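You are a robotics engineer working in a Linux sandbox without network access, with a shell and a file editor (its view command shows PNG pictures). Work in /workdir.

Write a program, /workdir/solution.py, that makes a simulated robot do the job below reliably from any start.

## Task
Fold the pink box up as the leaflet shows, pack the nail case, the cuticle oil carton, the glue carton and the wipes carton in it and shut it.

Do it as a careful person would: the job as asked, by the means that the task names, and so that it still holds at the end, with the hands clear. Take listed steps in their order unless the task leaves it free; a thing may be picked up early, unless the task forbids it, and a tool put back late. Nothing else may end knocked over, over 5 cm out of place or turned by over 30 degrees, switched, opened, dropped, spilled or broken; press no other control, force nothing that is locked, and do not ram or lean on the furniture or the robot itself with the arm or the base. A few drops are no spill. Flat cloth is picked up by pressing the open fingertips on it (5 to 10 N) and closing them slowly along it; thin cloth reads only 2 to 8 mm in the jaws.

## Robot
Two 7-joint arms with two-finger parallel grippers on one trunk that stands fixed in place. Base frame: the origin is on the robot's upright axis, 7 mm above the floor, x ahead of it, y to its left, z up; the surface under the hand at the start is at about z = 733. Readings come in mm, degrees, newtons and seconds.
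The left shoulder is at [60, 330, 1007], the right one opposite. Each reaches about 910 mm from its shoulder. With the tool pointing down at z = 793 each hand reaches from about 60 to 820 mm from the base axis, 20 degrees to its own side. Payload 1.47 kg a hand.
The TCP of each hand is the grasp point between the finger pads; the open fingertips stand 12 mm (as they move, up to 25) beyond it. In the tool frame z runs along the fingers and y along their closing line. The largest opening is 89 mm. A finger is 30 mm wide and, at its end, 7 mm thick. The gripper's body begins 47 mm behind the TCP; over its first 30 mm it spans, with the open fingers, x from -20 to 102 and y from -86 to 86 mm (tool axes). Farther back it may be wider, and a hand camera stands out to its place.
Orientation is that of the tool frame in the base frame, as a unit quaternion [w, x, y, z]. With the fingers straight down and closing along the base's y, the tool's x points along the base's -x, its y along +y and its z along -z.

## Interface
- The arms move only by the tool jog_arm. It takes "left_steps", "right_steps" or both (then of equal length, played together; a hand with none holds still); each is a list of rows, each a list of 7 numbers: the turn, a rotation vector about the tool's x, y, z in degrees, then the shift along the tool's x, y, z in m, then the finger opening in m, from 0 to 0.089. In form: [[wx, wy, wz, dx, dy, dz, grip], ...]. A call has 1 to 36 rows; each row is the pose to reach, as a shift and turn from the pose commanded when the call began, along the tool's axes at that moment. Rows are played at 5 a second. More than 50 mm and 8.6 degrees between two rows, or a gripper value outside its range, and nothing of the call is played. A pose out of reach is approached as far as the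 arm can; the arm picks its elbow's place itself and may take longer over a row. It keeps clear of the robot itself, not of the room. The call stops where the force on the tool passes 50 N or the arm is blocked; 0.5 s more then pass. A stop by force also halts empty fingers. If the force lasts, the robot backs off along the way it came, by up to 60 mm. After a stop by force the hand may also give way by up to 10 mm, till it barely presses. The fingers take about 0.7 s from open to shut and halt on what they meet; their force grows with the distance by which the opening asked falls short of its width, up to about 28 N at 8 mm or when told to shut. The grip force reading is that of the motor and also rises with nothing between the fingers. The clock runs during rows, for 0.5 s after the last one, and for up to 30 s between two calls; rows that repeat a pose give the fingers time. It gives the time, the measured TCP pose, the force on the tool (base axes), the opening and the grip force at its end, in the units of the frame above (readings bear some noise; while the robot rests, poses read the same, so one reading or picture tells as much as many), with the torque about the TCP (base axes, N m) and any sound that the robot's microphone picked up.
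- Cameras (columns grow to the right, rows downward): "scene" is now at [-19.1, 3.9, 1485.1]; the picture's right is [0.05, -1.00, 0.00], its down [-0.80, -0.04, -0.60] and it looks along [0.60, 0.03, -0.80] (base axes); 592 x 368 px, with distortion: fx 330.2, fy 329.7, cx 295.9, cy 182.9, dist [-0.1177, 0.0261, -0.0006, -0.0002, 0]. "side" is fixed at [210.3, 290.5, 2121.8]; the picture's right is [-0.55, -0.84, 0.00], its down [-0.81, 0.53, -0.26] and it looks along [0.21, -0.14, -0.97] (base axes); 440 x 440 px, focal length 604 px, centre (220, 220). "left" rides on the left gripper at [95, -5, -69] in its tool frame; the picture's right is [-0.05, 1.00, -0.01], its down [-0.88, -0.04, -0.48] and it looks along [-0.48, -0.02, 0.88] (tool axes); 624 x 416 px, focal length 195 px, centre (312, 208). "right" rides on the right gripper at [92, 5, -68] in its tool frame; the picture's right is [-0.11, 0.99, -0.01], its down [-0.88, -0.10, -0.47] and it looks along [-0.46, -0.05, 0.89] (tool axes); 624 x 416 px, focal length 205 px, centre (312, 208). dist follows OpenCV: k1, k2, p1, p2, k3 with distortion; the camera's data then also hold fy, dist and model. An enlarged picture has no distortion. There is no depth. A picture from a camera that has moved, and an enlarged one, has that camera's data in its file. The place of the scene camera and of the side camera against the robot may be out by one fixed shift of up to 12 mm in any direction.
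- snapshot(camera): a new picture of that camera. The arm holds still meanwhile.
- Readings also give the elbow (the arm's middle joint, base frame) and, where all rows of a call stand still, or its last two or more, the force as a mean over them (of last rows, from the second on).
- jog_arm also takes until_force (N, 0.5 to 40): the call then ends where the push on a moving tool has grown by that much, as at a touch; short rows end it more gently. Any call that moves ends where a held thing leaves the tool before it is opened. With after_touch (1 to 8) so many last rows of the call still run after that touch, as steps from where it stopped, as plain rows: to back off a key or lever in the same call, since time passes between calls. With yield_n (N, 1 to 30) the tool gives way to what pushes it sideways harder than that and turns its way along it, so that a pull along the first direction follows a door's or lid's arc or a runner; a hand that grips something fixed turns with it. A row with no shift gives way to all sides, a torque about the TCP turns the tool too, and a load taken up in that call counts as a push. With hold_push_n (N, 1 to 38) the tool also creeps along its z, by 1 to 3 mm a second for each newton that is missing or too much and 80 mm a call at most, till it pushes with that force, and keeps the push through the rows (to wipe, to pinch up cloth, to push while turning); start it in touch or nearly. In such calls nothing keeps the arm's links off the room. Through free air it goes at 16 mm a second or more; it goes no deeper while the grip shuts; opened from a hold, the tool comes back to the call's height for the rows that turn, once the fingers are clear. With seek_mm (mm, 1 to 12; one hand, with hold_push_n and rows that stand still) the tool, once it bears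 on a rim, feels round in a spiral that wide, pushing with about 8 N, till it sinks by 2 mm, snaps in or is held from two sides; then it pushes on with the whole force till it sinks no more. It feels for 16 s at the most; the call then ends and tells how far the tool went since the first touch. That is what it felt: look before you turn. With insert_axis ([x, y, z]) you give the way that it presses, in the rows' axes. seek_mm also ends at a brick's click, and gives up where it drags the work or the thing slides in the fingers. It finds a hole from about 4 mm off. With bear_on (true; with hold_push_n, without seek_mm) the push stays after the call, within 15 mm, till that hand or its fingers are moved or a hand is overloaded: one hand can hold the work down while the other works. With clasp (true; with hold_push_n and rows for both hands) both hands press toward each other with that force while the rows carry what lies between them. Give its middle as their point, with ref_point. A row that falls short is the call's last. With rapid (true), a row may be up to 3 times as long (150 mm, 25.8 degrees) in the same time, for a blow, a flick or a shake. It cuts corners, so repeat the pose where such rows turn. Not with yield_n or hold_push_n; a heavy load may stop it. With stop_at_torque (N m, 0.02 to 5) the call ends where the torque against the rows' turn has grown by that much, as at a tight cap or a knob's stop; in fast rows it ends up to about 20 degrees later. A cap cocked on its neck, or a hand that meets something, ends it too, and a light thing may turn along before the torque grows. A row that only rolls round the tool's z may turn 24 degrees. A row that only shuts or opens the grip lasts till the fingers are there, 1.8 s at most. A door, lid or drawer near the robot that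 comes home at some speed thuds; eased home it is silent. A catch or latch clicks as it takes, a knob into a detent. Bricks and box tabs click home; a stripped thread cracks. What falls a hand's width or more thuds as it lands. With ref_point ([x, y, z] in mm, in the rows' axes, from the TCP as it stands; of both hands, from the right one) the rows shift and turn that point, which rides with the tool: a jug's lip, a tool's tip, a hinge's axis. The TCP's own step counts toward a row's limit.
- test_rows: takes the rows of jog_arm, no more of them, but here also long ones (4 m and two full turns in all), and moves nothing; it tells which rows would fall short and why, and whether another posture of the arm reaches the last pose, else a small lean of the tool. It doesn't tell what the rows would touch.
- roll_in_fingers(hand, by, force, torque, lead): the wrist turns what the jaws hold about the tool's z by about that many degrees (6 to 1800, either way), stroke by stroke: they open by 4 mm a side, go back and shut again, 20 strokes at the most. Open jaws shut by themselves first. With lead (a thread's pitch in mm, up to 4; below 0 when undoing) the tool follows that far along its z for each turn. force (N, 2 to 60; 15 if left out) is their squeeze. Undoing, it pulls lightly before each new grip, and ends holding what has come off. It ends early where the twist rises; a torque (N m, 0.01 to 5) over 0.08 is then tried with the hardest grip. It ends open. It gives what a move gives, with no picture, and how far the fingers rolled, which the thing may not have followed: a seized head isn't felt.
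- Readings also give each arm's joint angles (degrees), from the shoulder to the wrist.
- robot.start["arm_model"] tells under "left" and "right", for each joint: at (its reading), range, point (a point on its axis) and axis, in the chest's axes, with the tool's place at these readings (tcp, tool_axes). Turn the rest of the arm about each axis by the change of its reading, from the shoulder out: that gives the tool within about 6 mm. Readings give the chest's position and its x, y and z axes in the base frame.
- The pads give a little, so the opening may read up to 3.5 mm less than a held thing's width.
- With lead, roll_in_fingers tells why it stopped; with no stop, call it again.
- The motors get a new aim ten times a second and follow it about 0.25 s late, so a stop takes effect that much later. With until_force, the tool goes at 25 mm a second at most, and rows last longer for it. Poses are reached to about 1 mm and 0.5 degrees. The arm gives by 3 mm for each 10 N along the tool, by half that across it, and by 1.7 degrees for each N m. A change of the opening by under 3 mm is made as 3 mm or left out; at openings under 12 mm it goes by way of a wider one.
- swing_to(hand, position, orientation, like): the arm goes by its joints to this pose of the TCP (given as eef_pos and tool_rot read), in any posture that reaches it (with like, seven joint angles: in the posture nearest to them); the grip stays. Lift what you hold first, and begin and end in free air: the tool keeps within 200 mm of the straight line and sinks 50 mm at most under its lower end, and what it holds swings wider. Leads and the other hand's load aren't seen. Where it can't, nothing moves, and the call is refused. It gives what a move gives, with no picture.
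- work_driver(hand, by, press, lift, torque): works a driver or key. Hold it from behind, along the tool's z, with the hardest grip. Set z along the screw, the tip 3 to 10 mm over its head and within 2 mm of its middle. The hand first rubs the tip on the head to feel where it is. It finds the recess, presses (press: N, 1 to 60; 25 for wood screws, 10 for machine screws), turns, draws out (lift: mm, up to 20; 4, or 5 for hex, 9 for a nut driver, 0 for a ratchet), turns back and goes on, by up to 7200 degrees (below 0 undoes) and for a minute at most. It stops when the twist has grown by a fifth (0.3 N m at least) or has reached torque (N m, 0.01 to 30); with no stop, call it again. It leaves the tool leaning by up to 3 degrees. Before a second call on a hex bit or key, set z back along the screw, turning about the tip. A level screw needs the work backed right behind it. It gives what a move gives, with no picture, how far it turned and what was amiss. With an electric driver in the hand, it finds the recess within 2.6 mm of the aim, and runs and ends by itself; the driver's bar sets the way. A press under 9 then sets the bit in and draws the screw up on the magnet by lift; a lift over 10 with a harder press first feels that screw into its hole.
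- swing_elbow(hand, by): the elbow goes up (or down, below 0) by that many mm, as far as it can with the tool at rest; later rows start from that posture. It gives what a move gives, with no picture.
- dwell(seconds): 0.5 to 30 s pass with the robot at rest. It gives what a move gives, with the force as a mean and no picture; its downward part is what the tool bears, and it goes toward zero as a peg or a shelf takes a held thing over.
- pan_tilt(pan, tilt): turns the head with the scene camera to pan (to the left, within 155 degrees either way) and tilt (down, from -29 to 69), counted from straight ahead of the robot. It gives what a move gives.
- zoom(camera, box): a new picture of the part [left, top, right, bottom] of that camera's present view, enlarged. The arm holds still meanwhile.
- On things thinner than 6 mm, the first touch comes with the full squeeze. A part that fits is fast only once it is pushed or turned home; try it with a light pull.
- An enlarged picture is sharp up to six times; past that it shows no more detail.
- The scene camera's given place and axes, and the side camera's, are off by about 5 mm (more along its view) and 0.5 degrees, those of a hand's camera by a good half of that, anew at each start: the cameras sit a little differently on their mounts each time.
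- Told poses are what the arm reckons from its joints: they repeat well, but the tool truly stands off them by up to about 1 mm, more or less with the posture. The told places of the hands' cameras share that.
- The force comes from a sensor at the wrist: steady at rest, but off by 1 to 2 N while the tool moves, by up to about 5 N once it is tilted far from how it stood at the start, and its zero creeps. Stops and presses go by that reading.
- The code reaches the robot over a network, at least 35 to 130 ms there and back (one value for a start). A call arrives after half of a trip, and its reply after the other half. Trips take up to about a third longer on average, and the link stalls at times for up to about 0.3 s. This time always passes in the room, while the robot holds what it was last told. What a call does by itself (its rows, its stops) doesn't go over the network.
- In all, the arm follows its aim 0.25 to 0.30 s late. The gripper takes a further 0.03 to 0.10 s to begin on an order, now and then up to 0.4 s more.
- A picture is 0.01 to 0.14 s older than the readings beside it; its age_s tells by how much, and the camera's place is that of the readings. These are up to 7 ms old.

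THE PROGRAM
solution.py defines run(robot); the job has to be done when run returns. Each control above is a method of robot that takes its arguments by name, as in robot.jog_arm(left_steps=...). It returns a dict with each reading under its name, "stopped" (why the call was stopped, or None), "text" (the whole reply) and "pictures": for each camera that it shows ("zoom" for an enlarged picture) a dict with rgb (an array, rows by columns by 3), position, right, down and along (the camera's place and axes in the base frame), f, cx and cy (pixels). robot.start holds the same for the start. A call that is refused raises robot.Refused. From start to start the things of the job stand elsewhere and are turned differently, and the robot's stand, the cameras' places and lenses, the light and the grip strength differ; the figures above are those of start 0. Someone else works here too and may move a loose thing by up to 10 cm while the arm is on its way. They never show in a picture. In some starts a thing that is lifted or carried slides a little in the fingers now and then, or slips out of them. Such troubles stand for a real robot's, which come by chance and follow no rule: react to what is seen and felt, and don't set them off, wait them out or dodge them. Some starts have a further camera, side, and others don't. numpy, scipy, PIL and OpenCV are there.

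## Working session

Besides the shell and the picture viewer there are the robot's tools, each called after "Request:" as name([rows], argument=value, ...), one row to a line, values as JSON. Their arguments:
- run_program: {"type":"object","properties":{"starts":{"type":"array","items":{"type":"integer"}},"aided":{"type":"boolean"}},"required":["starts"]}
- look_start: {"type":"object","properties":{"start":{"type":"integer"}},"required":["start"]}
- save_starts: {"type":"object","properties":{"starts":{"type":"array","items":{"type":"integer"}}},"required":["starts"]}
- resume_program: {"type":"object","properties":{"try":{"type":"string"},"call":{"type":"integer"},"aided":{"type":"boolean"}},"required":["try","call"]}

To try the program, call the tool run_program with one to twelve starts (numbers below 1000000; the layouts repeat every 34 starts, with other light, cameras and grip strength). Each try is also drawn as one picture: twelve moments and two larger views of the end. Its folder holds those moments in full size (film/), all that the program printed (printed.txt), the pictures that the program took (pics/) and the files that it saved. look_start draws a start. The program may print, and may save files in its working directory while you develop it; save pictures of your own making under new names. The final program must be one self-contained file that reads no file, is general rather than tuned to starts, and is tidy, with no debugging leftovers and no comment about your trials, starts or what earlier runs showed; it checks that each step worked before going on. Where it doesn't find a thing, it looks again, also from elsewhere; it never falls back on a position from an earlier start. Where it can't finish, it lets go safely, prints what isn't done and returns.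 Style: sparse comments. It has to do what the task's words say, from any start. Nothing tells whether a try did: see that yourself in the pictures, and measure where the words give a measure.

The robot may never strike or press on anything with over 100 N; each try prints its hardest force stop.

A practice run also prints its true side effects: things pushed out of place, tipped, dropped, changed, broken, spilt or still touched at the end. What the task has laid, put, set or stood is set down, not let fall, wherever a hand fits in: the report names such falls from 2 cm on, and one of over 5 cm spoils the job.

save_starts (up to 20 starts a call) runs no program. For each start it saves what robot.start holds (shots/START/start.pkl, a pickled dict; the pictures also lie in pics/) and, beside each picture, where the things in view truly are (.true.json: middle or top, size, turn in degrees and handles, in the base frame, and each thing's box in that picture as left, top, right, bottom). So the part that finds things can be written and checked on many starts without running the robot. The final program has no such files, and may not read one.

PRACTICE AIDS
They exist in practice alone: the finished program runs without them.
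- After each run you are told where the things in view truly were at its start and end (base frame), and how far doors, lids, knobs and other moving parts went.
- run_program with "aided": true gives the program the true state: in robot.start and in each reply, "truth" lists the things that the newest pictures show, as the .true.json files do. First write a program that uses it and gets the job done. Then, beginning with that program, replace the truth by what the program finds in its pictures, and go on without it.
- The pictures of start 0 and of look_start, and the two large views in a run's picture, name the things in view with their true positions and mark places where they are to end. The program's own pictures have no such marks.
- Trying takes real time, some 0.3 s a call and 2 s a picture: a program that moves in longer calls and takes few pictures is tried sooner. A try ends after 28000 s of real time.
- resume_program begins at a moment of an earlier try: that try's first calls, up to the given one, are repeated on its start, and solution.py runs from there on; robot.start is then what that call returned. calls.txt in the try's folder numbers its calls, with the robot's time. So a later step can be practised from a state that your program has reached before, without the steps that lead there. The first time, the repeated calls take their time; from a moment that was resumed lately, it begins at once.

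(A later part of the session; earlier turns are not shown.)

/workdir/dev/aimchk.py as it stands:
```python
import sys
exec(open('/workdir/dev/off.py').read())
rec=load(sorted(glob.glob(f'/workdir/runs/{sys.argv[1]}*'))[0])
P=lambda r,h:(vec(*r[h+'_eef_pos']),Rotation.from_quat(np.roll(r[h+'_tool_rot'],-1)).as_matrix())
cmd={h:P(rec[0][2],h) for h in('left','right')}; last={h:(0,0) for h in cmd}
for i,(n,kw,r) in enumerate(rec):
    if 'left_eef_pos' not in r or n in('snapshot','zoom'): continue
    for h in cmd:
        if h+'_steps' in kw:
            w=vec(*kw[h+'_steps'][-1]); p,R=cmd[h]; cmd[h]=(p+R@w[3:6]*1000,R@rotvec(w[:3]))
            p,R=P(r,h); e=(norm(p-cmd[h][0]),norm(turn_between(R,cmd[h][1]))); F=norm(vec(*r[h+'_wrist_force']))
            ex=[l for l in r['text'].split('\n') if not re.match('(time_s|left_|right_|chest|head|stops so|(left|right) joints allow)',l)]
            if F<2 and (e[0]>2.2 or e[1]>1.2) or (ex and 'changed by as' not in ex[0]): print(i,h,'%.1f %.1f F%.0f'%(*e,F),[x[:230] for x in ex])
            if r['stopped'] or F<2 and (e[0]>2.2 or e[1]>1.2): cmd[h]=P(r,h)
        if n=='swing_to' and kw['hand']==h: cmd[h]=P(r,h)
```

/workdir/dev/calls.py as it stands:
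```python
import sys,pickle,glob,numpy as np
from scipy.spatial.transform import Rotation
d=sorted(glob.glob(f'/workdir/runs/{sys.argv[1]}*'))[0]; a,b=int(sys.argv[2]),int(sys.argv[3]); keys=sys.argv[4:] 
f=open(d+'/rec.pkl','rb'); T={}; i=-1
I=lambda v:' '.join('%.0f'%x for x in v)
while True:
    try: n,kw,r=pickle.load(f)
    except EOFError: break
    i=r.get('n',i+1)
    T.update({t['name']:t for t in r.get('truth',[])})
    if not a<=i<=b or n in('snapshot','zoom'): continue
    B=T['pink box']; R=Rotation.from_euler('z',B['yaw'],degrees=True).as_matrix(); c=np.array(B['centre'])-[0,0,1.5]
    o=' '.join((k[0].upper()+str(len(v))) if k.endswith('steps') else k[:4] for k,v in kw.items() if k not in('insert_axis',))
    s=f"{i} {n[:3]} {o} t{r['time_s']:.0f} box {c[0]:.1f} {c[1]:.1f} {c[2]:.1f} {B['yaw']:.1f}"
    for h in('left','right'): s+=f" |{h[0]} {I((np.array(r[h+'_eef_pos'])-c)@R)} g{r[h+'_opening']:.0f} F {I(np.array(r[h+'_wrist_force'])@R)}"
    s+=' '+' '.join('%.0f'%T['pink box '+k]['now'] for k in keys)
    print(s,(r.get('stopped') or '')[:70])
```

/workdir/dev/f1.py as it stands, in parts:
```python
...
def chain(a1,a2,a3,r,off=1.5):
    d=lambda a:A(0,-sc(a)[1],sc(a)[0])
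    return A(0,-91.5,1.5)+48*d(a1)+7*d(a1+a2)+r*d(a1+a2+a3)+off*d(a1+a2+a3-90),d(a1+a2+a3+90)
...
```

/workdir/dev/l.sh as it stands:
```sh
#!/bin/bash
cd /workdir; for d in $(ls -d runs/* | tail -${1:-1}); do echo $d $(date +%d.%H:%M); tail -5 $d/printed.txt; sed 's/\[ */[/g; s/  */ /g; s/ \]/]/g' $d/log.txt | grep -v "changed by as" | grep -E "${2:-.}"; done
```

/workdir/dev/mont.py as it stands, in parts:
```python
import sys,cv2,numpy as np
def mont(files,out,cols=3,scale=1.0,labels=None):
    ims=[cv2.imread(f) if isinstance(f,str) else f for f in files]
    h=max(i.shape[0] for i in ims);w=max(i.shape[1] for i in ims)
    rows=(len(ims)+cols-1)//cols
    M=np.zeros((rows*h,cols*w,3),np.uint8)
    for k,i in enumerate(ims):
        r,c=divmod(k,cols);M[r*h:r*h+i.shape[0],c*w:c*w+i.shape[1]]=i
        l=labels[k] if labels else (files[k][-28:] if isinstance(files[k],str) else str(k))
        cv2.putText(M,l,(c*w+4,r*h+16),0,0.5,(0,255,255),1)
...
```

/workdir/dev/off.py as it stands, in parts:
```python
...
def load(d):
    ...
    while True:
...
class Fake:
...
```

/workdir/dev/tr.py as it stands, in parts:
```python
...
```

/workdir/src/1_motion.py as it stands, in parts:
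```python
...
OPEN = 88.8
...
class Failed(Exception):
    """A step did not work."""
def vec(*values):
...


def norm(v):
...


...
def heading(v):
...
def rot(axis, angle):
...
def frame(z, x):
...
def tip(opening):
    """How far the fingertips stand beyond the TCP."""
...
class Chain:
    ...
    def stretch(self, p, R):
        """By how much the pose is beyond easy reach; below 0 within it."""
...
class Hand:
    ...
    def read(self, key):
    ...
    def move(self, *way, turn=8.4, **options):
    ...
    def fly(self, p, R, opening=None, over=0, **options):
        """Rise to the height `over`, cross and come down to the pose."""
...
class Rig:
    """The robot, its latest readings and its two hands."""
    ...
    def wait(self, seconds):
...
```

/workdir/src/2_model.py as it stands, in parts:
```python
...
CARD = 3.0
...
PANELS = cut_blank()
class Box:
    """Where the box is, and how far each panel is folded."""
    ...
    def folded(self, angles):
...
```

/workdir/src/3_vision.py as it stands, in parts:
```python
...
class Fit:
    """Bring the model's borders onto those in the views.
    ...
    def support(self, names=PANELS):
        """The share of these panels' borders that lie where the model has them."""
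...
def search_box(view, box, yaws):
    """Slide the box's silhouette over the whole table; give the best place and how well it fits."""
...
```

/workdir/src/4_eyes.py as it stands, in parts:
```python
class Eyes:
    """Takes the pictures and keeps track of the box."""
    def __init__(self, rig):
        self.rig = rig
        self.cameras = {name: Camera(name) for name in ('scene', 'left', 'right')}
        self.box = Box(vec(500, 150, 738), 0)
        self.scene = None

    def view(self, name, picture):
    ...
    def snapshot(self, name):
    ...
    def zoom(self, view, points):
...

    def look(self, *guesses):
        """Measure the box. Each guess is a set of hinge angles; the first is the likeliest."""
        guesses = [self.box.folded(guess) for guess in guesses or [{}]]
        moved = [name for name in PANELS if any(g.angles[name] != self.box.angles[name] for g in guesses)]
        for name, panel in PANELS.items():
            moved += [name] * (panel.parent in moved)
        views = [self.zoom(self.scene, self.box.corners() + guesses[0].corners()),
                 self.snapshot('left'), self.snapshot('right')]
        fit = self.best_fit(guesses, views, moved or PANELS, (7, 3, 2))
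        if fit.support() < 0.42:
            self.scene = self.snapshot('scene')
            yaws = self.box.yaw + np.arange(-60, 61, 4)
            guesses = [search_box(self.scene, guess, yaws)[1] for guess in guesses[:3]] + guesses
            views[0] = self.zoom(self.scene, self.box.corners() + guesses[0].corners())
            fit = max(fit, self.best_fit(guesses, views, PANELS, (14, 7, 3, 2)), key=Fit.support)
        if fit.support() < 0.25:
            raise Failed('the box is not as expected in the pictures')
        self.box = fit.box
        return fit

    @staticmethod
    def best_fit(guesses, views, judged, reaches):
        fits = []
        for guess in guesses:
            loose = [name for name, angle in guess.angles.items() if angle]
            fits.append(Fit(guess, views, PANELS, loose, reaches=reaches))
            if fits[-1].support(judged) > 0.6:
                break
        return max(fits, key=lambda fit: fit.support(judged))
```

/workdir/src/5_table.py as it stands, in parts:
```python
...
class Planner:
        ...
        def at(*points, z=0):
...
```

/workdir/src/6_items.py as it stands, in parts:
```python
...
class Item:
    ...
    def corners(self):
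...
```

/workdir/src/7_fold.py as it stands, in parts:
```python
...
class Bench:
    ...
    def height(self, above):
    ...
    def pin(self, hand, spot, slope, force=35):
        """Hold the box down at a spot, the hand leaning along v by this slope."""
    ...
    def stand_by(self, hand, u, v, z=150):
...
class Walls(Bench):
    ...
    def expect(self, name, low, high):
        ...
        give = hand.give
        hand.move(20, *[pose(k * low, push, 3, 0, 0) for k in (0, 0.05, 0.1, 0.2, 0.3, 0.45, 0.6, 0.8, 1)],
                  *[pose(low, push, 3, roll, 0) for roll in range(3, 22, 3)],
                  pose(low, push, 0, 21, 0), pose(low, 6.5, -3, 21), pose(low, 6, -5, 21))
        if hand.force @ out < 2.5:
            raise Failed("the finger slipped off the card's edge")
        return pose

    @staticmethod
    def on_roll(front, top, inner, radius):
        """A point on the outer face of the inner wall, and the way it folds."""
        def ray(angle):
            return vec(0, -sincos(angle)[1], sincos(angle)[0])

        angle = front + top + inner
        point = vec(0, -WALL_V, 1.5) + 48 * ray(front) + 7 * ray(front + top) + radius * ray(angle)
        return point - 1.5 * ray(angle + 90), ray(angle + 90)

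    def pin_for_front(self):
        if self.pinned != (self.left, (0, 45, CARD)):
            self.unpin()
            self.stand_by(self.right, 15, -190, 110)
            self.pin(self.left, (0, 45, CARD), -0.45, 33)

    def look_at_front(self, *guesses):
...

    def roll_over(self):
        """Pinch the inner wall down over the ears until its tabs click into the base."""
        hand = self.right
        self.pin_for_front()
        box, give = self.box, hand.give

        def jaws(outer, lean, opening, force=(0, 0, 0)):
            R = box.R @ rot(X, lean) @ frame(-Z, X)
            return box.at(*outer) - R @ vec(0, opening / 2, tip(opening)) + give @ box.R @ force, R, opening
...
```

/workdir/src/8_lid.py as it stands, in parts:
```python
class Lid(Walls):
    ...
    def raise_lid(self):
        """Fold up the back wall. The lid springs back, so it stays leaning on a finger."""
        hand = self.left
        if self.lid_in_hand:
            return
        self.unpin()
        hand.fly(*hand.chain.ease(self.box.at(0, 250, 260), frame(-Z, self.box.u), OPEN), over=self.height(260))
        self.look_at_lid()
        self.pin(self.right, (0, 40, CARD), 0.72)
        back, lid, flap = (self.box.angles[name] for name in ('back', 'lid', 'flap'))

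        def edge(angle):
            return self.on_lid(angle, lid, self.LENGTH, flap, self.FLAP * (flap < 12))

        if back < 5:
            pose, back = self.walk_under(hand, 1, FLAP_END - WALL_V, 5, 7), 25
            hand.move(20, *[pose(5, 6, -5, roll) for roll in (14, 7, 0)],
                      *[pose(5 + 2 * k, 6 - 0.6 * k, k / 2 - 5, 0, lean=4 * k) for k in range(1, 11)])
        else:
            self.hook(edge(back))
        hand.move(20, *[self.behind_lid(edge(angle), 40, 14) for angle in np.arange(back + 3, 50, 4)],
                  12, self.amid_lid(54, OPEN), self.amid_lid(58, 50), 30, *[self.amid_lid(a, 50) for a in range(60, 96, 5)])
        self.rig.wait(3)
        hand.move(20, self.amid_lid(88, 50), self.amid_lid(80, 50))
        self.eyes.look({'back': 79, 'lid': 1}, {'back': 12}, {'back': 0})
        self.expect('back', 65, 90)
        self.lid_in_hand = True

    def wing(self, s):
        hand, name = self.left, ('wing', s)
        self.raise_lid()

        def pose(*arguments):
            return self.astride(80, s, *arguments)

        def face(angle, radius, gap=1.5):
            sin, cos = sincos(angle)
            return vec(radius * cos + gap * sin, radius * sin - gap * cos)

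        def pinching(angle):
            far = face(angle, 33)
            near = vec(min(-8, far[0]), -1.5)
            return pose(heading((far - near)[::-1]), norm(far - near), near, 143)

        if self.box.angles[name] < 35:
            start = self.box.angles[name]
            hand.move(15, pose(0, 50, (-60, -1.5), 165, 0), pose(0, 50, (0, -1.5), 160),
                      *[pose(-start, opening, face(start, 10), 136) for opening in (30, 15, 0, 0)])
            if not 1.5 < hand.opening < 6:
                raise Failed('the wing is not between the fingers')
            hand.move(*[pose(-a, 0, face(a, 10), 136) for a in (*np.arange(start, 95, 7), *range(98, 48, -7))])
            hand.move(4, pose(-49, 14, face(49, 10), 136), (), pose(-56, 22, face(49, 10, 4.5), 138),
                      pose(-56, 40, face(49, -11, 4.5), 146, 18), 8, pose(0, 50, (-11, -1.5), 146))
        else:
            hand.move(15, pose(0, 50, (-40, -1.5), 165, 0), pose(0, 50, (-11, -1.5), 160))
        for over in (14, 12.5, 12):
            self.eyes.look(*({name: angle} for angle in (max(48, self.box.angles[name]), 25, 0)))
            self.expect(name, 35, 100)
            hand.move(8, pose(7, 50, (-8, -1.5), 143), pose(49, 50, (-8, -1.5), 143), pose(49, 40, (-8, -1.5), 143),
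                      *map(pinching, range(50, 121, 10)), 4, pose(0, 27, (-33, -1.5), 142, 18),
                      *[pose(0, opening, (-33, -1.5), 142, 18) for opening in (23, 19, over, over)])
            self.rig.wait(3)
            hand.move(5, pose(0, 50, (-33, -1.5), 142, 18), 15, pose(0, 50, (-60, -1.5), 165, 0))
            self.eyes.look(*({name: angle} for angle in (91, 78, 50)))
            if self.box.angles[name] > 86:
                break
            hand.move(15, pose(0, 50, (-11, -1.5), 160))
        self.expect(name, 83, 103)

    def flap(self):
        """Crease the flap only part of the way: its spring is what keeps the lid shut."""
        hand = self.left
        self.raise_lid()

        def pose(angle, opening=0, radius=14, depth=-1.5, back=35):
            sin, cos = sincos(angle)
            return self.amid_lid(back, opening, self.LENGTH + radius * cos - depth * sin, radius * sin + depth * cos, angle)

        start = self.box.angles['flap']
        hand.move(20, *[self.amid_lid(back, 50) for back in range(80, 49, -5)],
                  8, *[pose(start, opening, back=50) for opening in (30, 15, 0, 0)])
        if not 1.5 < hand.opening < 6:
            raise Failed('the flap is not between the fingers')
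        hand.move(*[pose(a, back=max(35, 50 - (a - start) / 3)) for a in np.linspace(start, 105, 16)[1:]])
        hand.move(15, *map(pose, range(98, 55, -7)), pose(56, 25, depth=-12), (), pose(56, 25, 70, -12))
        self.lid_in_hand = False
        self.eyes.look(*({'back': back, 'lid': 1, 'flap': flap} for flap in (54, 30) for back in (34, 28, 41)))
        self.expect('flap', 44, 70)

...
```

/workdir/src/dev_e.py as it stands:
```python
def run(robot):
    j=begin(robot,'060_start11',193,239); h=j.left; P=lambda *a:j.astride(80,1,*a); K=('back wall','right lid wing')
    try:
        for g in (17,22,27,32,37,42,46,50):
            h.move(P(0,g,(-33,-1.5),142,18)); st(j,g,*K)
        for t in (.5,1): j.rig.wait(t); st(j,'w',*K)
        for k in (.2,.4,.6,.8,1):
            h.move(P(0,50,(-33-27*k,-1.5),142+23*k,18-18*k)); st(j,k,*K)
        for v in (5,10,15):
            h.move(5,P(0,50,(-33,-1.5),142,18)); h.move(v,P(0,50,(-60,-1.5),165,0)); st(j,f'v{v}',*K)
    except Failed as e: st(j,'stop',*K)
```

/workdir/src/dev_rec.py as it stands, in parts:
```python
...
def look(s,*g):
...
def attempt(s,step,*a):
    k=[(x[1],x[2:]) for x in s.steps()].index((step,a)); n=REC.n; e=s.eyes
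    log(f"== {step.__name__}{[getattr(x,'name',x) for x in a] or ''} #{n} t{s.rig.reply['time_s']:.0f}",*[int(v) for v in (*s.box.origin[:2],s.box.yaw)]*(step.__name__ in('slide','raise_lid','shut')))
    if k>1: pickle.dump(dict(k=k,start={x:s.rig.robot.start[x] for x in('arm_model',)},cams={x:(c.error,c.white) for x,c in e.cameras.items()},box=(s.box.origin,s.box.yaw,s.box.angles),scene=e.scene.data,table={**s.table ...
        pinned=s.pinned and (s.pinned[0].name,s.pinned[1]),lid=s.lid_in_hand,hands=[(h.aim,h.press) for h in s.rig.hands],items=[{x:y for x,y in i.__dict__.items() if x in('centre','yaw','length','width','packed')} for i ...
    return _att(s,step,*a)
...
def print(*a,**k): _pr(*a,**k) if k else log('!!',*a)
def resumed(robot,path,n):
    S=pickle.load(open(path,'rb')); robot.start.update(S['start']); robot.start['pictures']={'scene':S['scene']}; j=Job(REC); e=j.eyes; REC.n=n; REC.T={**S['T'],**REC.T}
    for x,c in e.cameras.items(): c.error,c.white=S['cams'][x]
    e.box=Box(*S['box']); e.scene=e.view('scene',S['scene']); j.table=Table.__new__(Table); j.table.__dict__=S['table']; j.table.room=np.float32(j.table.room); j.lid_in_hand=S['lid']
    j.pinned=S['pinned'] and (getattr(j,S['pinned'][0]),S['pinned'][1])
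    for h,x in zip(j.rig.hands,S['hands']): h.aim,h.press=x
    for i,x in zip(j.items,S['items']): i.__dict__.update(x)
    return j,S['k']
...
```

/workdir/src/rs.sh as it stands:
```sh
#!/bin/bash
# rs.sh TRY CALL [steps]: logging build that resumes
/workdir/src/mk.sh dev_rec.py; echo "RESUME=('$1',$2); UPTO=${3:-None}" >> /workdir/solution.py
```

```bash
cd /workdir && python3 dev/aimchk.py 060_start24 | grep -v "F[01] \[\]" | cut -c1-250 | head -9;  python3 dev/calls.py 060_start11 159 165 'front wall' 'wall top' 'inner wall'| cut -c1-135;  python3 dev/calls.py 059_start27 272 277 'front wall' 'wall top' 'inner wall'| cut -c1-135; python3 dev/calls.py 060_start24 186 189 'front wall' 'wall top' 'inner wall'| cut -c1-135
```

```text
21 left 9.9 0.6 F1 ["stopped in row 9 (left hand): the force on the tool changed by as much as was asked; the commanded pose now lies on the row's line, as far along as the tool got"]
144 right 3.1 4.4 F0 ['right hand out of reach, approached as far as the arm can: row 7 (row 7: the arm would meet the other arm; short by 2.0 mm and 4.0 degrees)']
172 right 1.7 0.3 F1 ['stopped in row 4 (left hand): the force on the tool passed its limit at 50 N (the readings are from after the stop); the commanded pose is now the measured one']
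184 right 2.9 0.4 F1 ['heard: click, click']
185 right 12.7 0.2 F0 ['right hand out of reach, approached as far as the arm can: row 1 (row 1: the arm is stretched; short by 5.0 mm and 0.0 degrees)']
199 right 13.1 0.8 F3 ['right hand out of reach, approached as far as the arm can: row 34 (row 34: the arm is stretched; short by 4.0 mm and 1.0 degrees)']
201 right 12.4 0.4 F6 ['stopped in row 2 (left hand): the force on the tool passed its limit at 50 N (the readings are from after the stop); the commanded pose is now the measured one']
217 right 16.7 2.9 F2 ['right hand out of reach, approached as far as the arm can: row 33 (row 33: the arm is stretched; short by 4.0 mm and 3.0 degrees)']
159 jog R36 t266 box 546.0 149.0 745.5 9.0 |l -1 51 25 g0 F -1 3 32 |r 2 -69 60 g54 F -2 -2 14 87 88 13 
160 jog R4 t268 box 546.0 149.0 745.5 9.0 |l -1 51 25 g0 F -2 3 32 |r 1 -77 32 g34 F -1 -4 2 89 97 51 
161 jog R3 t269 box 546.0 149.0 745.5 9.0 |l -1 51 25 g0 F -2 3 32 |r 1 -83 32 g21 F -4 -9 4 90 82 84 
162 jog R5 t271 box 546.0 149.0 745.5 9.0 |l -1 51 25 g0 F -2 3 32 |r 2 -89 32 g9 F -3 -4 2 90 70 110 
163 jog R8 t273 box 546.0 149.0 745.5 9.0 |l -1 51 25 g0 F -2 3 32 |r 1 -88 87 g29 F -0 -0 -0 90 76 103 
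164 jog R18 t277 box 546.0 149.0 745.5 9.0 |l -1 51 25 g0 F -2 3 33 |r 1 -84 126 g0 F -0 -0 -0 90 81 98 
165 jog R3 t279 box 546.0 149.0 745.5 9.0 |l -1 51 25 g0 F -2 3 33 |r 1 -170 150 g0 F -0 -0 0 90 81 98 
272 jog R35 t441 box 555.0 179.0 749.5 -1.0 |l -1 53 26 g0 F -2 2 33 |r 2 -75 29 g38 F 6 0 -2 86 75 68 
273 jog R2 t442 box 555.0 179.0 749.5 -1.0 |l -1 53 26 g0 F -1 2 32 |r 2 -81 30 g21 F -3 -11 3 90 80 86 
274 jog R5 t444 box 556.0 179.0 749.5 -1.0 |l -2 53 26 g0 F -2 2 33 |r 0 -87 30 g9 F 2 1 -1 90 71 109 
275 jog R8 t446 box 556.0 179.0 749.5 -1.0 |l -2 53 26 g0 F -2 2 33 |r -1 -88 86 g30 F 0 -0 -0 90 74 105 
276 jog R18 t450 box 556.0 179.0 749.5 -1.0 |l -2 53 26 g0 F -1 2 32 |r -0 -84 124 g0 F -0 -0 -0 90 81 98 
277 jog R3 t452 box 556.0 179.0 749.5 -1.0 |l -2 53 26 g0 F -2 2 32 |r -1 -170 148 g0 F 0 0 0 90 81 98 
186 jog R2 t315 box 502.0 327.0 733.5 -8.0 |l -1 53 25 g1 F -3 3 32 |r -1 -75 43 g50 F 0 0 -0 90 81 98 
187 jog R6 t318 box 502.0 327.0 733.5 -8.0 |l -1 53 25 g0 F -1 2 31 |r -2 -77 140 g50 F 0 -0 -0 90 81 98 
188 jog L5 t319 box 502.0 327.0 733.5 -8.0 |l -0 52 34 g0 F -1 0 -0 |r -2 -77 139 g50 F 0 -0 -0 90 81 98 
189 jog L2 t320 box 502.0 327.0 733.5 -8.0 |l 0 52 34 g0 F -1 0 -0 |r -2 -77 139 g50 F 0 -0 -0 90 81 98 
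```

```bash
cd /workdir && cat > dev/ed.py <<'E'
def sub(f,a,b):
    f='/workdir/src/'+f; s=open(f).read(); assert s.count(a)>=1,(f,a); open(f,'w').write(s.replace(a,b,1))
def between(f,a,b,new):
    f='/workdir/src/'+f; s=open(f).read(); i=s.index(a); j=s.index(b,i) if b else len(s); open(f,'w').write(s[:i]+new+s[j:])
E
python3 - <<'E'
exec(open('/workdir/dev/ed.py').read())
f='7_fold.py'
sub(f,"""            self.stand_by(self.right, 15, -190, 110)
            self.pin(self.left, (0, 45, CARD), -0.45, 33)""","""            self.stand_by(self.left, 0, 70, 110)
            self.stand_by(self.right, 15, -190, 110)
            self.pin(self.left, (0, 45, CARD), -0.45, 24)""")
between(f,"    def roll_over",None,'''    def jaws(self, outer, lean, opening, force=(0, 0, 0)):
        """The right hand astride the front wall, its outer fingertip at this point."""
        box, hand = self.box, self.right
        for lean in lean + np.arange(12):
            R = box.R @ rot(X, lean) @ frame(-Z, X)
            p = box.at(*outer) - R @ vec(0, opening / 2, tip(opening))
            if hand.chain.stretch(p, R) < -5:
                break
        return p + hand.give @ box.R @ force, R, opening

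    def pinch_roll(self):
        hand, jaws = self.right, self.jaws

        def rolled(angle):
            top = min(92, 0.7 * angle)
            inner = self.on_roll(90, top, angle - top, np.interp(angle, [125, 152], [37, 47]))[0]
            outer = vec(0, -93, min(38, inner[2]))
            return jaws(outer, heading((inner - outer)[1:]), norm(inner - outer), (0, 2, -4 * (angle > 75)))

        hand.move(jaws((0, -150, 100), 35, OPEN), 15, jaws((0, -150, 25), 35, OPEN),
                  10, jaws((0, -120, 28), 35, OPEN), jaws((0, -93, 38), 35, OPEN, 2 * Y))
        hand.move(4, rolled(50), (), 30, *map(rolled, range(56, 153, 6)))
        for force in (4, 8, 12, 16, 20, 20):
            p, R, _ = jaws((0, -93, 6.5), 0, max(10, hand.opening - 12), -force * Y)
            hand.move(3, (p, R, 0), ())
            if hand.opening < 11.5:
                break
        gap = hand.opening
        p = jaws((0, -93, 7), 0, max(10, gap))[0]
        hand.move(3, (p,), (), (None, None, gap + 20), (), 15, (p + 55 * Z,))
        if gap >= 11.5:
            raise Failed('the inner wall does not go down')

    def roll_over(self):
        """Pinch the inner wall down over the ears, and press it until its tabs click into the base."""
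        hand, home, sprung = self.right, (89.5, 82, 97), ((60, 70, 60), (51, 54, 26))
        self.pin_for_front()
        if self.retries:
            self.look_at_front(home, *sprung)
        if self.box.angles['front'] < 80:
            self.pinch_roll()
        for u, force in ((0, 15), (-45, 22), (45, 22)):
            if self.rig.clicks < 2:
                p, R, _ = self.jaws((u, -86, 51), 0, 0)
                hand.fly(p + 10 * Z, R, 0, over=self.height(100))
                hand.move(4, (p,), (p - force * hand.give @ Z,), (), (), 10, (p,), (p + 30 * Z,))
        self.stand_by(hand, 0, -170)
        self.look_at_front(home, *sprung)
        self.expect('front', 85, 95)
        self.eyes.settle({**dict(zip(('front', 'top', 'inner'), home)), ('ear', -1, -1): 90, ('ear', 1, -1): 90})
''')
f='4_eyes.py'
sub(f,"        self.scene = None\n","        self.scene, self.settled = None, set()\n")
sub(f,"""    @staticmethod
    def best_fit(guesses""","""    def settle(self, angles):
        self.box = self.box.folded(angles)
        self.settled |= set(angles)

    def best_fit(self, guesses""")
sub(f,"if angle]","if angle and name not in self.settled]")
f='8_lid.py'
sub(f,"self.pin(self.right, (0, 40, CARD), 0.72)","self.pin(self.right, (0, 40, CARD), 0.72, 28)")
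between(f,"        if self.box.angles[name] < 35:\n            start","    def flap",'''        start = self.box.angles[name]
        if start < 30:
            hand.move(15, pose(0, 50, (0, -1.5), 162), *[pose(-start, opening, face(start, 10), 136) for opening in (30, 15, 0, 0)])
            if not 1.5 < hand.opening < 6:
                raise Failed('the wing is not between the fingers')
            hand.move(*[pose(-a, 0, face(a, 10), 136) for a in (*np.arange(start, 95, 7), *range(98, 48, -7))])
            # Rubbing to and fro along the hinge keeps the pad from sticking as it slides behind the lid.
            hand.move(4, pose(-49, 14, face(49, 10), 136), (), pose(-58, 26, face(49, 10, 5), 132, 18), 10,
                      *[pose(-58, 28 + 2 * k, face(49, 6 - 3.6 * k, 5), 148 - 17 * (k % 2), 18) for k in range(7)],
                      pose(-38, 40, (-9, -9), 138, 18), pose(-18, 40, (-10, -5), 150, 18), pose(0, 40, (-10, -1.5), 143, 18))
            if norm(hand.force) > 6:
                raise Failed('the finger is caught on the wing')
        for over in (13.5, 12.5, 12):
            if start >= 30:
                hand.move(15, pose(0, 50, (-9, -1.5), 165), pose(0, 50, (-9, -1.5), 143, 18))
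            if start < 65:
                hand.move(8, pose(49, 44, (-8, -1.5), 143), *map(pinching, range(50, 91, 10)))
            hand.move(8, *map(pinching, (100, 110, 120)), 4, pose(0, 27, (-33, -1.5), 142, 18),
                      *[pose(0, opening, (-33, -1.5), 142, 18) for opening in (23, 19, over, over)])
            self.rig.wait(3)
            hand.move(3, pose(0, 30, (-33, -1.5), 142, 18), 6, pose(0, 50, (-26, -1.5), 165, 18), pose(0, 50, (-45, -1.5), 165, 0))
            self.eyes.look(*({name: angle} for angle in (91, 78, 50)))
            start = self.box.angles[name]
            if not 30 < start < 86:
                break
        self.expect(name, 83, 103)

''')
sub(f,"""        self.raise_lid()

        def pose(*arguments)""","""        self.raise_lid()
        if self.box.angles[name] > 86:
            return

        def pose(*arguments)""")
sub(f,"""        self.eyes.look({'back': 79, 'lid': 1}, {'back': 12}, {'back': 0})
        self.expect('back', 65, 90)
""","""        self.eyes.look({'back': 76, 'lid': 5}, {'back': 12}, {'back': 0})
        self.expect('back', 65, 90)
        for name in [('wing', -1), ('wing', 1), 'flap'] * bool(self.retries):
            self.eyes.look({}, *({name: angle} for angle in (0, 25, 50, 72, 92)))
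""")
sub('dev_rec.py',"lid=s.lid_in_hand,","lid=s.lid_in_hand,settled=e.settled,")
sub('dev_rec.py',"j.lid_in_hand=S['lid']","j.lid_in_hand=S['lid']; e.settled=S.get('settled',set())\n    if S['k']>9: e.settle({'front':89.5,'top':82,'inner':97})")
E
src/rs.sh 060_start11 193; python3 dev/dry.py 24 | tr '|' '\n' | tail -14 | head -6| tr '\n' '|'
```

```text
 roll the inner wall over 26s -3  | fold up the back wall 28s -13  | fold in the far wing of the  27s -35  | fold in the near wing of the 27s -150  | fold in the flap 12s -36  | find the items 5s -13  |
```

Request:
resume_program(try="060_start11", call=193, aided=true)

```text
start 11: the program ran to its end; ended at 597 s after 188 calls; force stops 0; side effects: none; picture: runs/062_start11/film.png
truly, at the start (base frame, mm): pink box middle [520.0, 112.0, 747.0], turned 9.0 degrees; nail case middle [590.0, -166.0, 759.0], turned -146.0 degrees; pink box inside top [520.0, 113.0, 749.0], turned 9.0 degrees; cuticle oil carton middle [641.0, -227.0, 761.0], turned 46.0 degrees; glue carton middle [682.0, -267.0, 759.0], turned -102.0 degrees; wipes carton middle [693.0, -352.0, 758.0], turned 16.0 degrees; pink box left side middle [411.0, 94.0, 747.0], turned to 0.0 degrees (shut 90.0, open 0.0); pink box left back ear middle [393.0, 208.0, 747.0], turned to 0.0 degrees (shut 90.0, open 0.0); pink box left front ear middle [430.0, -22.0, 747.0], turned to -0.0 degrees (shut 90.0, open 0.0); pink box back wall middle [502.0, 226.0, 747.0], turned to -0.0 degrees (shut 90.0, open 0.0); pink box front wall middle [539.0, -3.0, 747.0], turned to -0.0 degrees (shut 90.0, open 0.0); pink box wall top middle [543.0, -30.0, 747.0], turned to -0.0 degrees (shut 90.0, open 0.0); pink box right side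 middle [630.0, 129.0, 747.0], turned to 0.0 degrees (shut 90.0, open 0.0); pink box inner wall middle [547.0, -56.0, 747.0], turned to 0.0 degrees (shut 90.0, open 0.0); pink box right back ear middle [612.0, 243.0, 747.0], turned to 0.0 degrees (shut 90.0, open 0.0); pink box right front ear middle [648.0, 13.0, 747.0], turned to -0.0 degrees (shut 90.0, open 0.0)
truly, at the end (base frame, mm): pink box middle [550.0, 159.0, 747.0], turned 25.0 degrees; nail case middle [590.0, -166.0, 759.0], turned -146.0 degrees; pink box inside top [549.0, 160.0, 749.0], turned 25.0 degrees; cuticle oil carton middle [641.0, -227.0, 761.0], turned 46.0 degrees; glue carton middle [682.0, -267.0, 759.0], turned -102.0 degrees; wipes carton middle [693.0, -352.0, 758.0], turned 16.0 degrees; pink box wall top middle [587.0, 78.0, 796.0], turned to 81.2 degrees (shut 90.0, open 0.0); pink box right side middle [629.0, 196.0, 771.0], turned to 88.8 degrees (shut 90.0, open 0.0); pink box left side middle [472.0, 122.0, 771.0], turned to 90.2 degrees (shut 90.0, open 0.0); pink box inner wall middle [586.0, 82.0, 773.0], turned to 97.9 degrees (shut 90.0, open 0.0); pink box right back ear middle [567.0, 264.0, 772.0], turned to 90.7 degrees (shut 90.0, open 0.0); pink box left back ear middle [459.0, 212.0, 771.0], turned to 91.8 degrees (shut 90.0, open 0.0); pink box front wall middle [589.0, 75.0, 771.0], turned to 89.5 degrees (shut 90.0, open 0.0); pink box right front ear middle [640.0, 103.0, 772.0], turned to 89.6 degrees (shut 90.0, open 0.0); pink box left front ear middle [536.0, 54.0, 771.0], turned to 89.6 degrees (shut 90.0, open 0.0); pink box back wall middle [502.0, 260.0, 760.0], turned to 32.9 degrees (shut 90.0, open 0.0)
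truly, parts that move: pink box left side turns from 90 (shut) to 0 (open) degrees: 0 at the start, 0 to 151.3 on the way, 90.2 at the end; pink box left back ear turns from 90 (shut) to 0 (open) degrees: 0 at the start, -47 to 160.9 on the way, 91.8 at the end; pink box left front ear turns from 90 (shut) to 0 (open) degrees: -0 at the start, -47 to 159.5 on the way, 89.6 at the end; pink box back wall turns from 90 (shut) to 0 (open) degrees: -0 at the start, -0 to 89.7 on the way, 32.9 at the end; pink box front wall turns from 90 (shut) to 0 (open) degrees: -0 at the start, -0.1 to 90.5 on the way, 89.5 at the end; pink box wall top turns from 90 (shut) to 0 (open) degrees: -0 at the start, -0.1 to 96.8 on the way, 81.2 at the end; pink box right side turns from 90 (shut) to 0 (open) degrees: 0 at the start, 0 to 148.4 on the way, 88.8 at the end; pink box inner wall turns from 90 (shut) to 0 (open) degrees: 0 at the start, 0 to 109.8 on the way, 97.9 at the end
```

```bash
cd /workdir && dev/l.sh 1 | cut -c1-150
```

```text
runs/062_start11 04.17:05
== wing[1] #193 t316
 look#205 [0.4 -0. 0.] 0.3 moved 11 sup 0.70 cpu 1.2 BW=79/80 RLW=111/46
!! Trouble: it stands at 111 degrees
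 look#214 [0. 1.1 0.] -0.1 moved 11 sup 0.73 cpu 3.8 BW=28/28 LID=-2/6 RLW=107/46
 look#228 [0.7 -0.1 0.] 0.7 moved 1 sup 0.71 cpu 0.2 BW=75/76 LID=6/6
 look#234 [0.2 -0.3 0.] 0.6 moved 0 sup 0.80 cpu 0.5 RLW=46/46
 look#247 [-1.1 -0.3 0.] -0.2 moved 10 sup 0.73 cpu 1.6 BW=80/80 RLW=43/44
 look#255 [0.8 0.8 0.] -0.4 moved 3 sup 0.50 cpu 0.6 BW=76/76 LID=11/5 RLW=62/27
 stopped: stopped in row 3 (left hand): the held thing left the tool; the commanded pose is now the measured one
 look#264 [-0.1 0.5 0.] 0.5 moved 1 sup 0.55 cpu 0.6 
!! Trouble: it stands at 60 degrees
 look#273 [0.6 1. 0.] 0.6 moved 7 sup 0.68 cpu 0.7 BW=32/32 LID=-1/5 RLW=45/36
 look#277 [0.3 0.7 0.] 0.5 moved 0 sup 0.86 cpu 0.2 RLW=35/36
 look#287 [0.6 0.8 0.] 0.4 moved 0 sup 0.82 cpu 0.2 BW=76/76 LID=5/5
 look#304 [0.5 -0.1 0.] 0.1 moved 2 sup 0.60 cpu 0.6 RLW=51/25
 stopped: stopped in row 13 (left hand): the held thing left the tool; the commanded pose is now the measured one
 look#313 [0.6 0.6 0.] -0.3 moved 7 sup 0.69 cpu 0.6 RBE=80/91 BW=80/79 RLW=67/27
 look#320 [0.9 -0.1 0.] -0.3 moved 1 sup 0.51 cpu 0.6 BW=76/76 LID=9/5 RLW=50/27
!! Trouble: it stands at 50 degrees
 look#329 [0.2 1. 0.] 0.8 moved 6 sup 0.70 cpu 0.9 RBE=91/91 BW=33/33 LID=-2/5 RLW=27/27
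 look#343 [0.4 -0. 0.] 0.5 moved 1 sup 0.78 cpu 0.2 BW=76/76 LID=5/5
 look#362 [-0.2 0. 0.] 0.4 moved 1 sup 0.68 cpu 0.6 RLW=76/29
 look#376 [0.2 0.1 0.] 0.3 moved 0 sup 0.66 cpu 0.6 RLW=58/29
!! Trouble: it stands at 58 degrees
!! Not done: fold in the far wing of the lid; fold in the near wing of the lid; fold in the flap; find the items; bring the box to the items; pack the
```

```bash
cd /workdir && K="'back wall' lid 'right lid wing'"; for r in "194 201" "241 252" "297 301"; do eval python3 dev/calls.py 062_start11 $r $K | cut -c1-135; done;  python3 - <<'E'
exec(open('/workdir/dev/off.py').read())
rec=load('/workdir/runs/062_start11')
mont([list(r['pictures'].values())[0]['rgb'][...,::-1].copy() for n,k,r in rec if r['n'] in (203,204,245,246,302,303)],'/workdir/v/a.png',3,.8)
E
```

```text
194 jog L12 t319 box 547.0 149.0 745.5 8.0 |l 109 130 203 g3 F -1 0 -0 |r 1 30 24 g0 F -4 -4 35 77 6 -0 
195 jog L22 t324 box 547.0 149.0 745.5 8.0 |l 100 106 207 g3 F 2 1 -1 |r 1 30 24 g0 F -3 -4 35 79 6 49 
196 jog L29 t331 box 546.0 150.0 745.5 9.0 |l 94 109 211 g41 F -0 0 -0 |r 1 30 24 g0 F -4 -3 36 76 6 46 
197 jog L14 t334 box 546.0 151.0 745.5 9.0 |l 102 118 213 g41 F 7 0 -1 |r 1 29 24 g0 F -5 -3 36 76 6 58 
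198 jog L13 t337 box 538.0 157.0 746.5 14.0 |l 96 110 212 g40 F 18 -0 2 |r 2 29 23 g0 F -13 3 35 73 6 79 
199 dwe seco t341 box 538.0 157.0 745.5 15.0 |l 98 108 212 g40 F 16 0 1 |r 2 30 24 g0 F -13 3 35 73 6 79 
200 jog L13 t344 box 538.0 157.0 745.5 15.0 |l 70 94 238 g50 F 0 1 0 |r 2 29 24 g0 F -11 4 33 80 6 46 
241 dwe seco t391 box 540.0 159.0 746.5 21.0 |l 96 107 211 g38 F 15 0 2 |r 1 29 24 g0 F -12 3 28 73 5 70 
242 jog L13 t394 box 541.0 158.0 745.5 21.0 |l 67 94 238 g50 F 0 1 0 |r 1 30 24 g0 F -10 3 27 80 5 44 
248 jog L4 t397 box 541.0 158.0 745.5 20.0 |l 91 105 211 g50 F -0 0 0 |r 1 30 24 g0 F -10 3 27 76 5 44 
249 jog L14 t400 box 542.0 158.0 745.5 21.0 |l 95 119 212 g35 F 0 1 -0 |r 1 30 24 g0 F -10 3 28 76 5 27 
250 jog L13 t404 box 542.0 158.0 745.5 21.0 |l 69 124 209 g13 F 1 0 0 |r 1 30 24 g0 F -9 3 28 77 4 27 
251 dwe seco t407 box 542.0 158.0 745.5 21.0 |l 69 124 209 g13 F 2 0 -0 |r 1 30 24 g0 F -9 3 28 76 4 27 
252 jog L13 t410 box 542.0 158.0 745.5 21.0 |l 50 110 237 g50 F 1 1 -0 |r 2 30 24 g0 F -7 5 27 76 5 27 
297 jog L9 t461 box 549.0 154.0 745.5 20.0 |l 95 105 210 g50 F -0 0 -0 |r 1 30 24 g0 F -4 -3 28 76 5 36 
298 jog L14 t464 box 548.0 156.0 745.5 21.0 |l 100 115 212 g35 F 0 1 -0 |r 0 29 24 g0 F -6 -1 29 77 5 25 
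299 jog L13 t468 box 548.0 156.0 745.5 21.0 |l 74 120 208 g13 F -0 0 -0 |r 1 30 24 g0 F -5 -2 29 78 5 25 
300 dwe seco t471 box 548.0 156.0 745.5 21.0 |l 74 120 208 g13 F 0 0 0 |r 1 30 24 g0 F -5 -2 28 78 5 25 
301 jog L13 t474 box 548.0 156.0 745.5 21.0 |l 55 108 237 g50 F 0 2 -0 |r 1 30 24 g0 F -4 -1 28 76 5 25 
```

View /workdir/v/a.png

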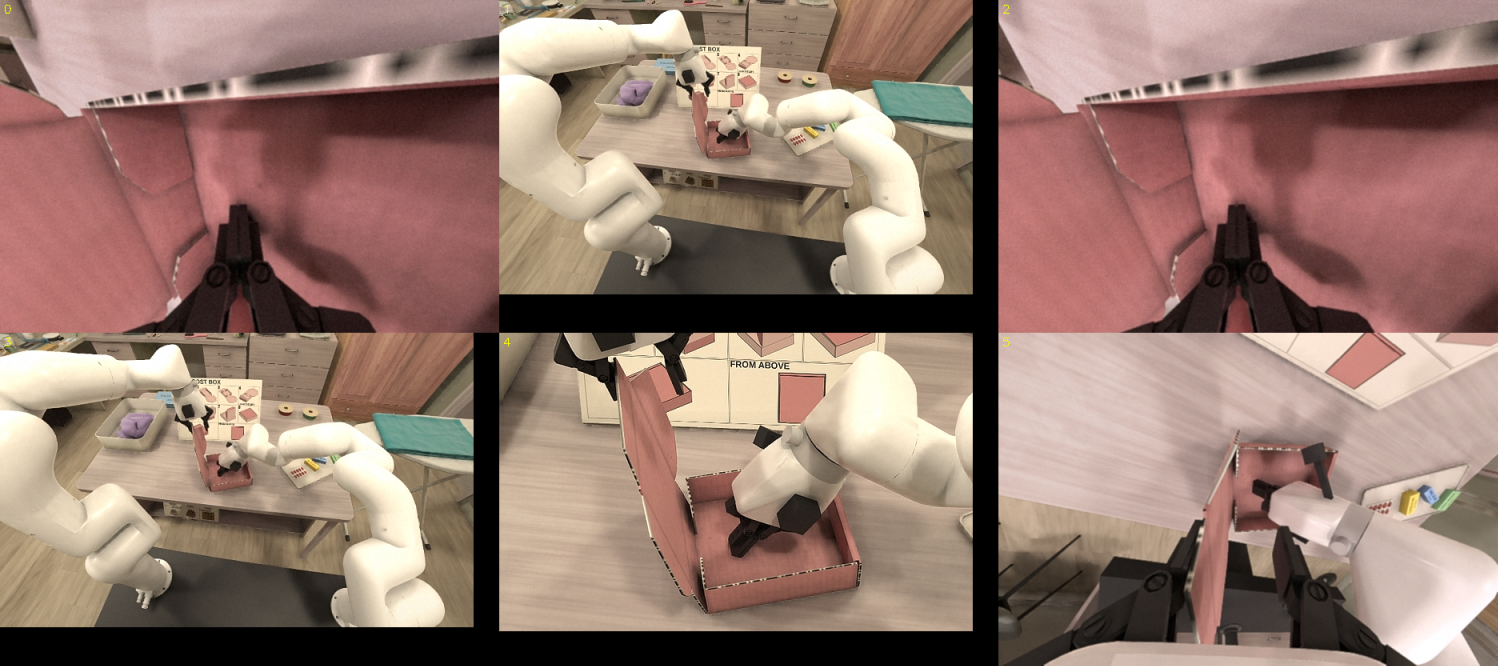

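```bash
cd /workdir && cat >> dev/off.py <<'E'
NAMES={'left side':('side',-1),'right side':('side',1),'left back ear':('ear',-1,1),'right back ear':('ear',1,1),'left front ear':('ear',-1,-1),'right front ear':('ear',1,-1),'front wall':'front','wall top':'top','inner wall':'inner','back wall':'back','lid':'lid','left lid wing':('wing',-1),'right lid wing':('wing',1),'lid flap':'flap'}
def calibrated(tag):
    """views of a run with the run's own calibration; each has .n, .true (Box)"""
    d=sorted(glob.glob(f'/workdir/runs/{tag}*'))[0]; S=pickle.load(open(sorted(glob.glob(d+'/state*.pkl'),key=os.path.getmtime)[0],'rb')); rec=load(d)
    rig=Rig(Fake({**rec[0][2],**S['start']})); eyes=Eyes(rig); eyes.box=Box(*S['box']); V=[]; T=S['T']
    for x,c in eyes.cameras.items(): c.error,c.white=S['cams'][x]
    for i,(n,kw,r) in enumerate(rec):
        if 'left_eef_pos' in r: rig.reply=r
        T={**T,**{t['name']:t for t in r.get('truth',[])}}
        if n in('snapshot','zoom'):
            v=eyes.view(kw['camera'],list(r['pictures'].values())[0]); v.T=T; v.n=r['n']; v.kind=n[0]+kw['camera'][0]; V.append(v)
            if T: v.true=Box(vec(*T['pink box']['centre'][:2],eyes.box.origin[2]),T['pink box']['yaw'],{'base':0,**{p:T['pink box '+x]['now'] if 'pink box '+x in T else 0 for x,p in NAMES.items()}})
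    return eyes,V
def looks(V): return [V[i:i+3] for i in range(len(V)) if [v.kind for v in V[i:i+3]]==['zs','sl','sr']]
E
python3 - <<'E'
exec(open('/workdir/dev/off.py').read())
for tag in('062','060_start11'):
  eyes,V=calibrated(tag); nm=('wing',1)
  for L in looks(V):
    t=L[0].true
    if L[0].n<195 or L[0].n>(330 if tag=='062' else 250): continue
    out=[]
    for a in(0.1,25,48,72,92):
        g=t.folded({nm:a,'back':76 if t.angles['back']>60 else 34,'lid':3}); f=Fit(g,L,PANELS,['back','lid',nm]); out.append('%.0f:%.0f'%(f.box.angles[nm],100*f.support([nm])))
    print(L[2].n,'%.0f %.0f'%(t.angles['back'],t.angles[nm]),*out)
E
```

```text
203 80 46 1:2 26:28 43:12 66:24 89:14
212 28 46 30:48 45:93 46:89 60:49 85:30
218 28 46 27:39 45:92 45:86 58:54 84:27
228 76 46 0:0 46:88 46:88 46:90 88:27
231 76 46 0:0 46:88 46:88 46:90 88:25
234 76 46 0:0 46:88 46:88 46:90 88:25
237 76 46 0:0 46:88 46:88 46:90 88:25
245 80 44 -2:1 43:86 42:15 68:21 92:17
255 76 27 -1:6 27:64 40:10 77:2 93:1
264 76 36 1:6 21:22 37:80 74:36 86:30
273 32 36 27:52 34:88 34:90 64:23 77:19
277 32 36 35:93 35:93 35:93 60:40 63:39
287 76 36 0:2 36:90 36:90 71:2 87:27
290 76 36 0:2 36:88 36:90 72:0 87:28
293 76 36 0:2 36:88 36:88 72:0 86:30
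296 76 36 0:2 36:88 36:90 72:2 87:28
304 77 25 2:8 25:52 43:12 73:9 85:4
313 79 27 -1:7 27:78 28:75 70:17 90:22
320 76 27 6:6 27:54 29:51 73:9 89:12
329 33 27 24:87 24:89 25:87 73:17 75:18
199 76 61 -0:1 14:29 61:88 62:88 86:37
205 77 72 2:4 20:7 44:31 73:86 80:72
209 76 72 9:27 21:31 64:49 75:84 76:81
219 28 94 -2:7 28:4 48:3 81:25 95:76
223 28 94 -2:8 25:3 47:3 83:23 95:69
233 76 94 2:2 25:0 54:7 92:52 95:78
237 76 94 9:27 25:35 52:34 93:88 94:87
247 32 97 -1:6 25:4 48:4 80:26 97:90
251 32 97 -2:6 25:3 47:4 84:40 97:90
```

```bash
cd /workdir && python3 - <<'E'
exec(open('/workdir/dev/ed.py').read())
f='4_eyes.py'
between(f,"    def look(self","    def settle",'''    def look(self, *guesses):
        """Measure the box. Each guess is a set of hinge angles; the first is the likeliest."""
        box, guesses = self.box, guesses or [{}]
        views = [self.zoom(self.scene, box.corners() + box.folded(guesses[0]).corners()),
                 self.snapshot('left'), self.snapshot('right')]
        fit = self.best_fit(box, guesses, views, (7, 3, 2))
        if fit.support() < 0.45:
            self.scene = self.snapshot('scene')
            found = search_box(self.scene, box.folded(guesses[0]), box.yaw + np.arange(-60, 61, 4))[1]
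            views[0] = self.zoom(self.scene, box.corners() + found.corners())
            fits = [self.best_fit(Box(b.origin, b.yaw, box.angles), guesses, views, (14, 7, 3, 2)) for b in (found, box)]
            fit = max(fit, *fits, key=Fit.support)
        if norm(fit.box.origin - box.origin) > 4:
            again = self.best_fit(Box(fit.box.origin, fit.box.yaw, box.angles), guesses, views, (7, 3, 2))
            fit = max(fit, again, key=Fit.support)
        if fit.support() < 0.25:
            raise Failed('the box is not as expected in the pictures')
        self.box = fit.box
        return fit

''')
between(f,"    def best_fit",None,'''    def best_fit(self, box, guesses, views, reaches):
        judged, fits = [name for guess in guesses for name in guess] or ['base'], []
        for name, panel in PANELS.items():
            judged += [name] * (panel.parent in judged)
        for guess in map(box.folded, guesses):
            loose = [name for name, angle in guess.angles.items() if angle and name not in self.settled]
            fits.append(Fit(guess, views, PANELS, loose, reaches=reaches))
            if fits[-1].support(judged) > 0.75:
                break
        return max(fits, key=lambda fit: fit.support(judged) + 0.05 * (fit is fits[0]))
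''')
f='8_lid.py'
sub(f,"far = face(angle, 33)","far = face(angle, 31)")
sub(f,"hand.move(8, pose(49, 44, (-8, -1.5), 143), *map(pinching, range(50, 91, 10)))","""hand.move(5, pose(0, 56, (-9, -1.5), 143, 18), pose(65, 56, (-8, -1.5), 143), (),
                          pinching(32), (), *map(pinching, range(40, 91, 10)))""")
sub(f,"for angle in (91, 78, 50)))","for angle in (91, 78, 62, 46, 28, 0)))")
sub(f,"""for opening in (23, 19, over, over)])
""","""for opening in (23, 19, over, over)])
            if hand.opening > 20:
                raise Failed('the wing does not fold over')
""")
sub(f,"""            hand.move(8, *map(pinching, (100, 110, 120)), 4, pose(0, 27, (-33, -1.5), 142, 18),
""","""            hand.move(8, *map(pinching, (100, 110)))
            if norm(hand.force) > 9:
                raise Failed('the finger is caught on the wing')
            hand.move(pinching(120), 4, pose(0, 27, (-33, -1.5), 142, 18),
""")
sub(f,"""            if hand.opening > 20:
                raise Failed('the wing does not fold over')
""","")
sub(f,"""            if start < 65:
                hand.move(5, pose(0, 56, (-9, -1.5), 143, 18), pose(65, 56, (-8, -1.5), 143), (),
                          pinching(32), (), *map(pinching, range(40, 91, 10)))
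            hand.move(8, *map(pinching, (100, 110)))
""","""            first = max(start, 47) - 15
            hand.move(5, pose(0, 56, (-9, -1.5), 143, 18), pinching(first, 56), (), pinching(first), (),
                      *map(pinching, np.arange(110, first, -9)[::-1]))
""")
sub(f,"def pinching(angle):","def pinching(angle, opening=None):")
sub(f,"norm(far - near), near, 143)","opening or norm(far - near), near, 143)")
E
src/rs.sh 060_start11 193; python3 dev/dry.py 24 | tr '|' '\n' | tail -14 | head -6| tr '\n' '|'
```

```text
 roll the inner wall over 26s -3  | fold up the back wall 28s -13  | fold in the far wing of the  28s -35  | fold in the near wing of the 29s -150  | fold in the flap 12s -36  | find the items 5s -13  |
```

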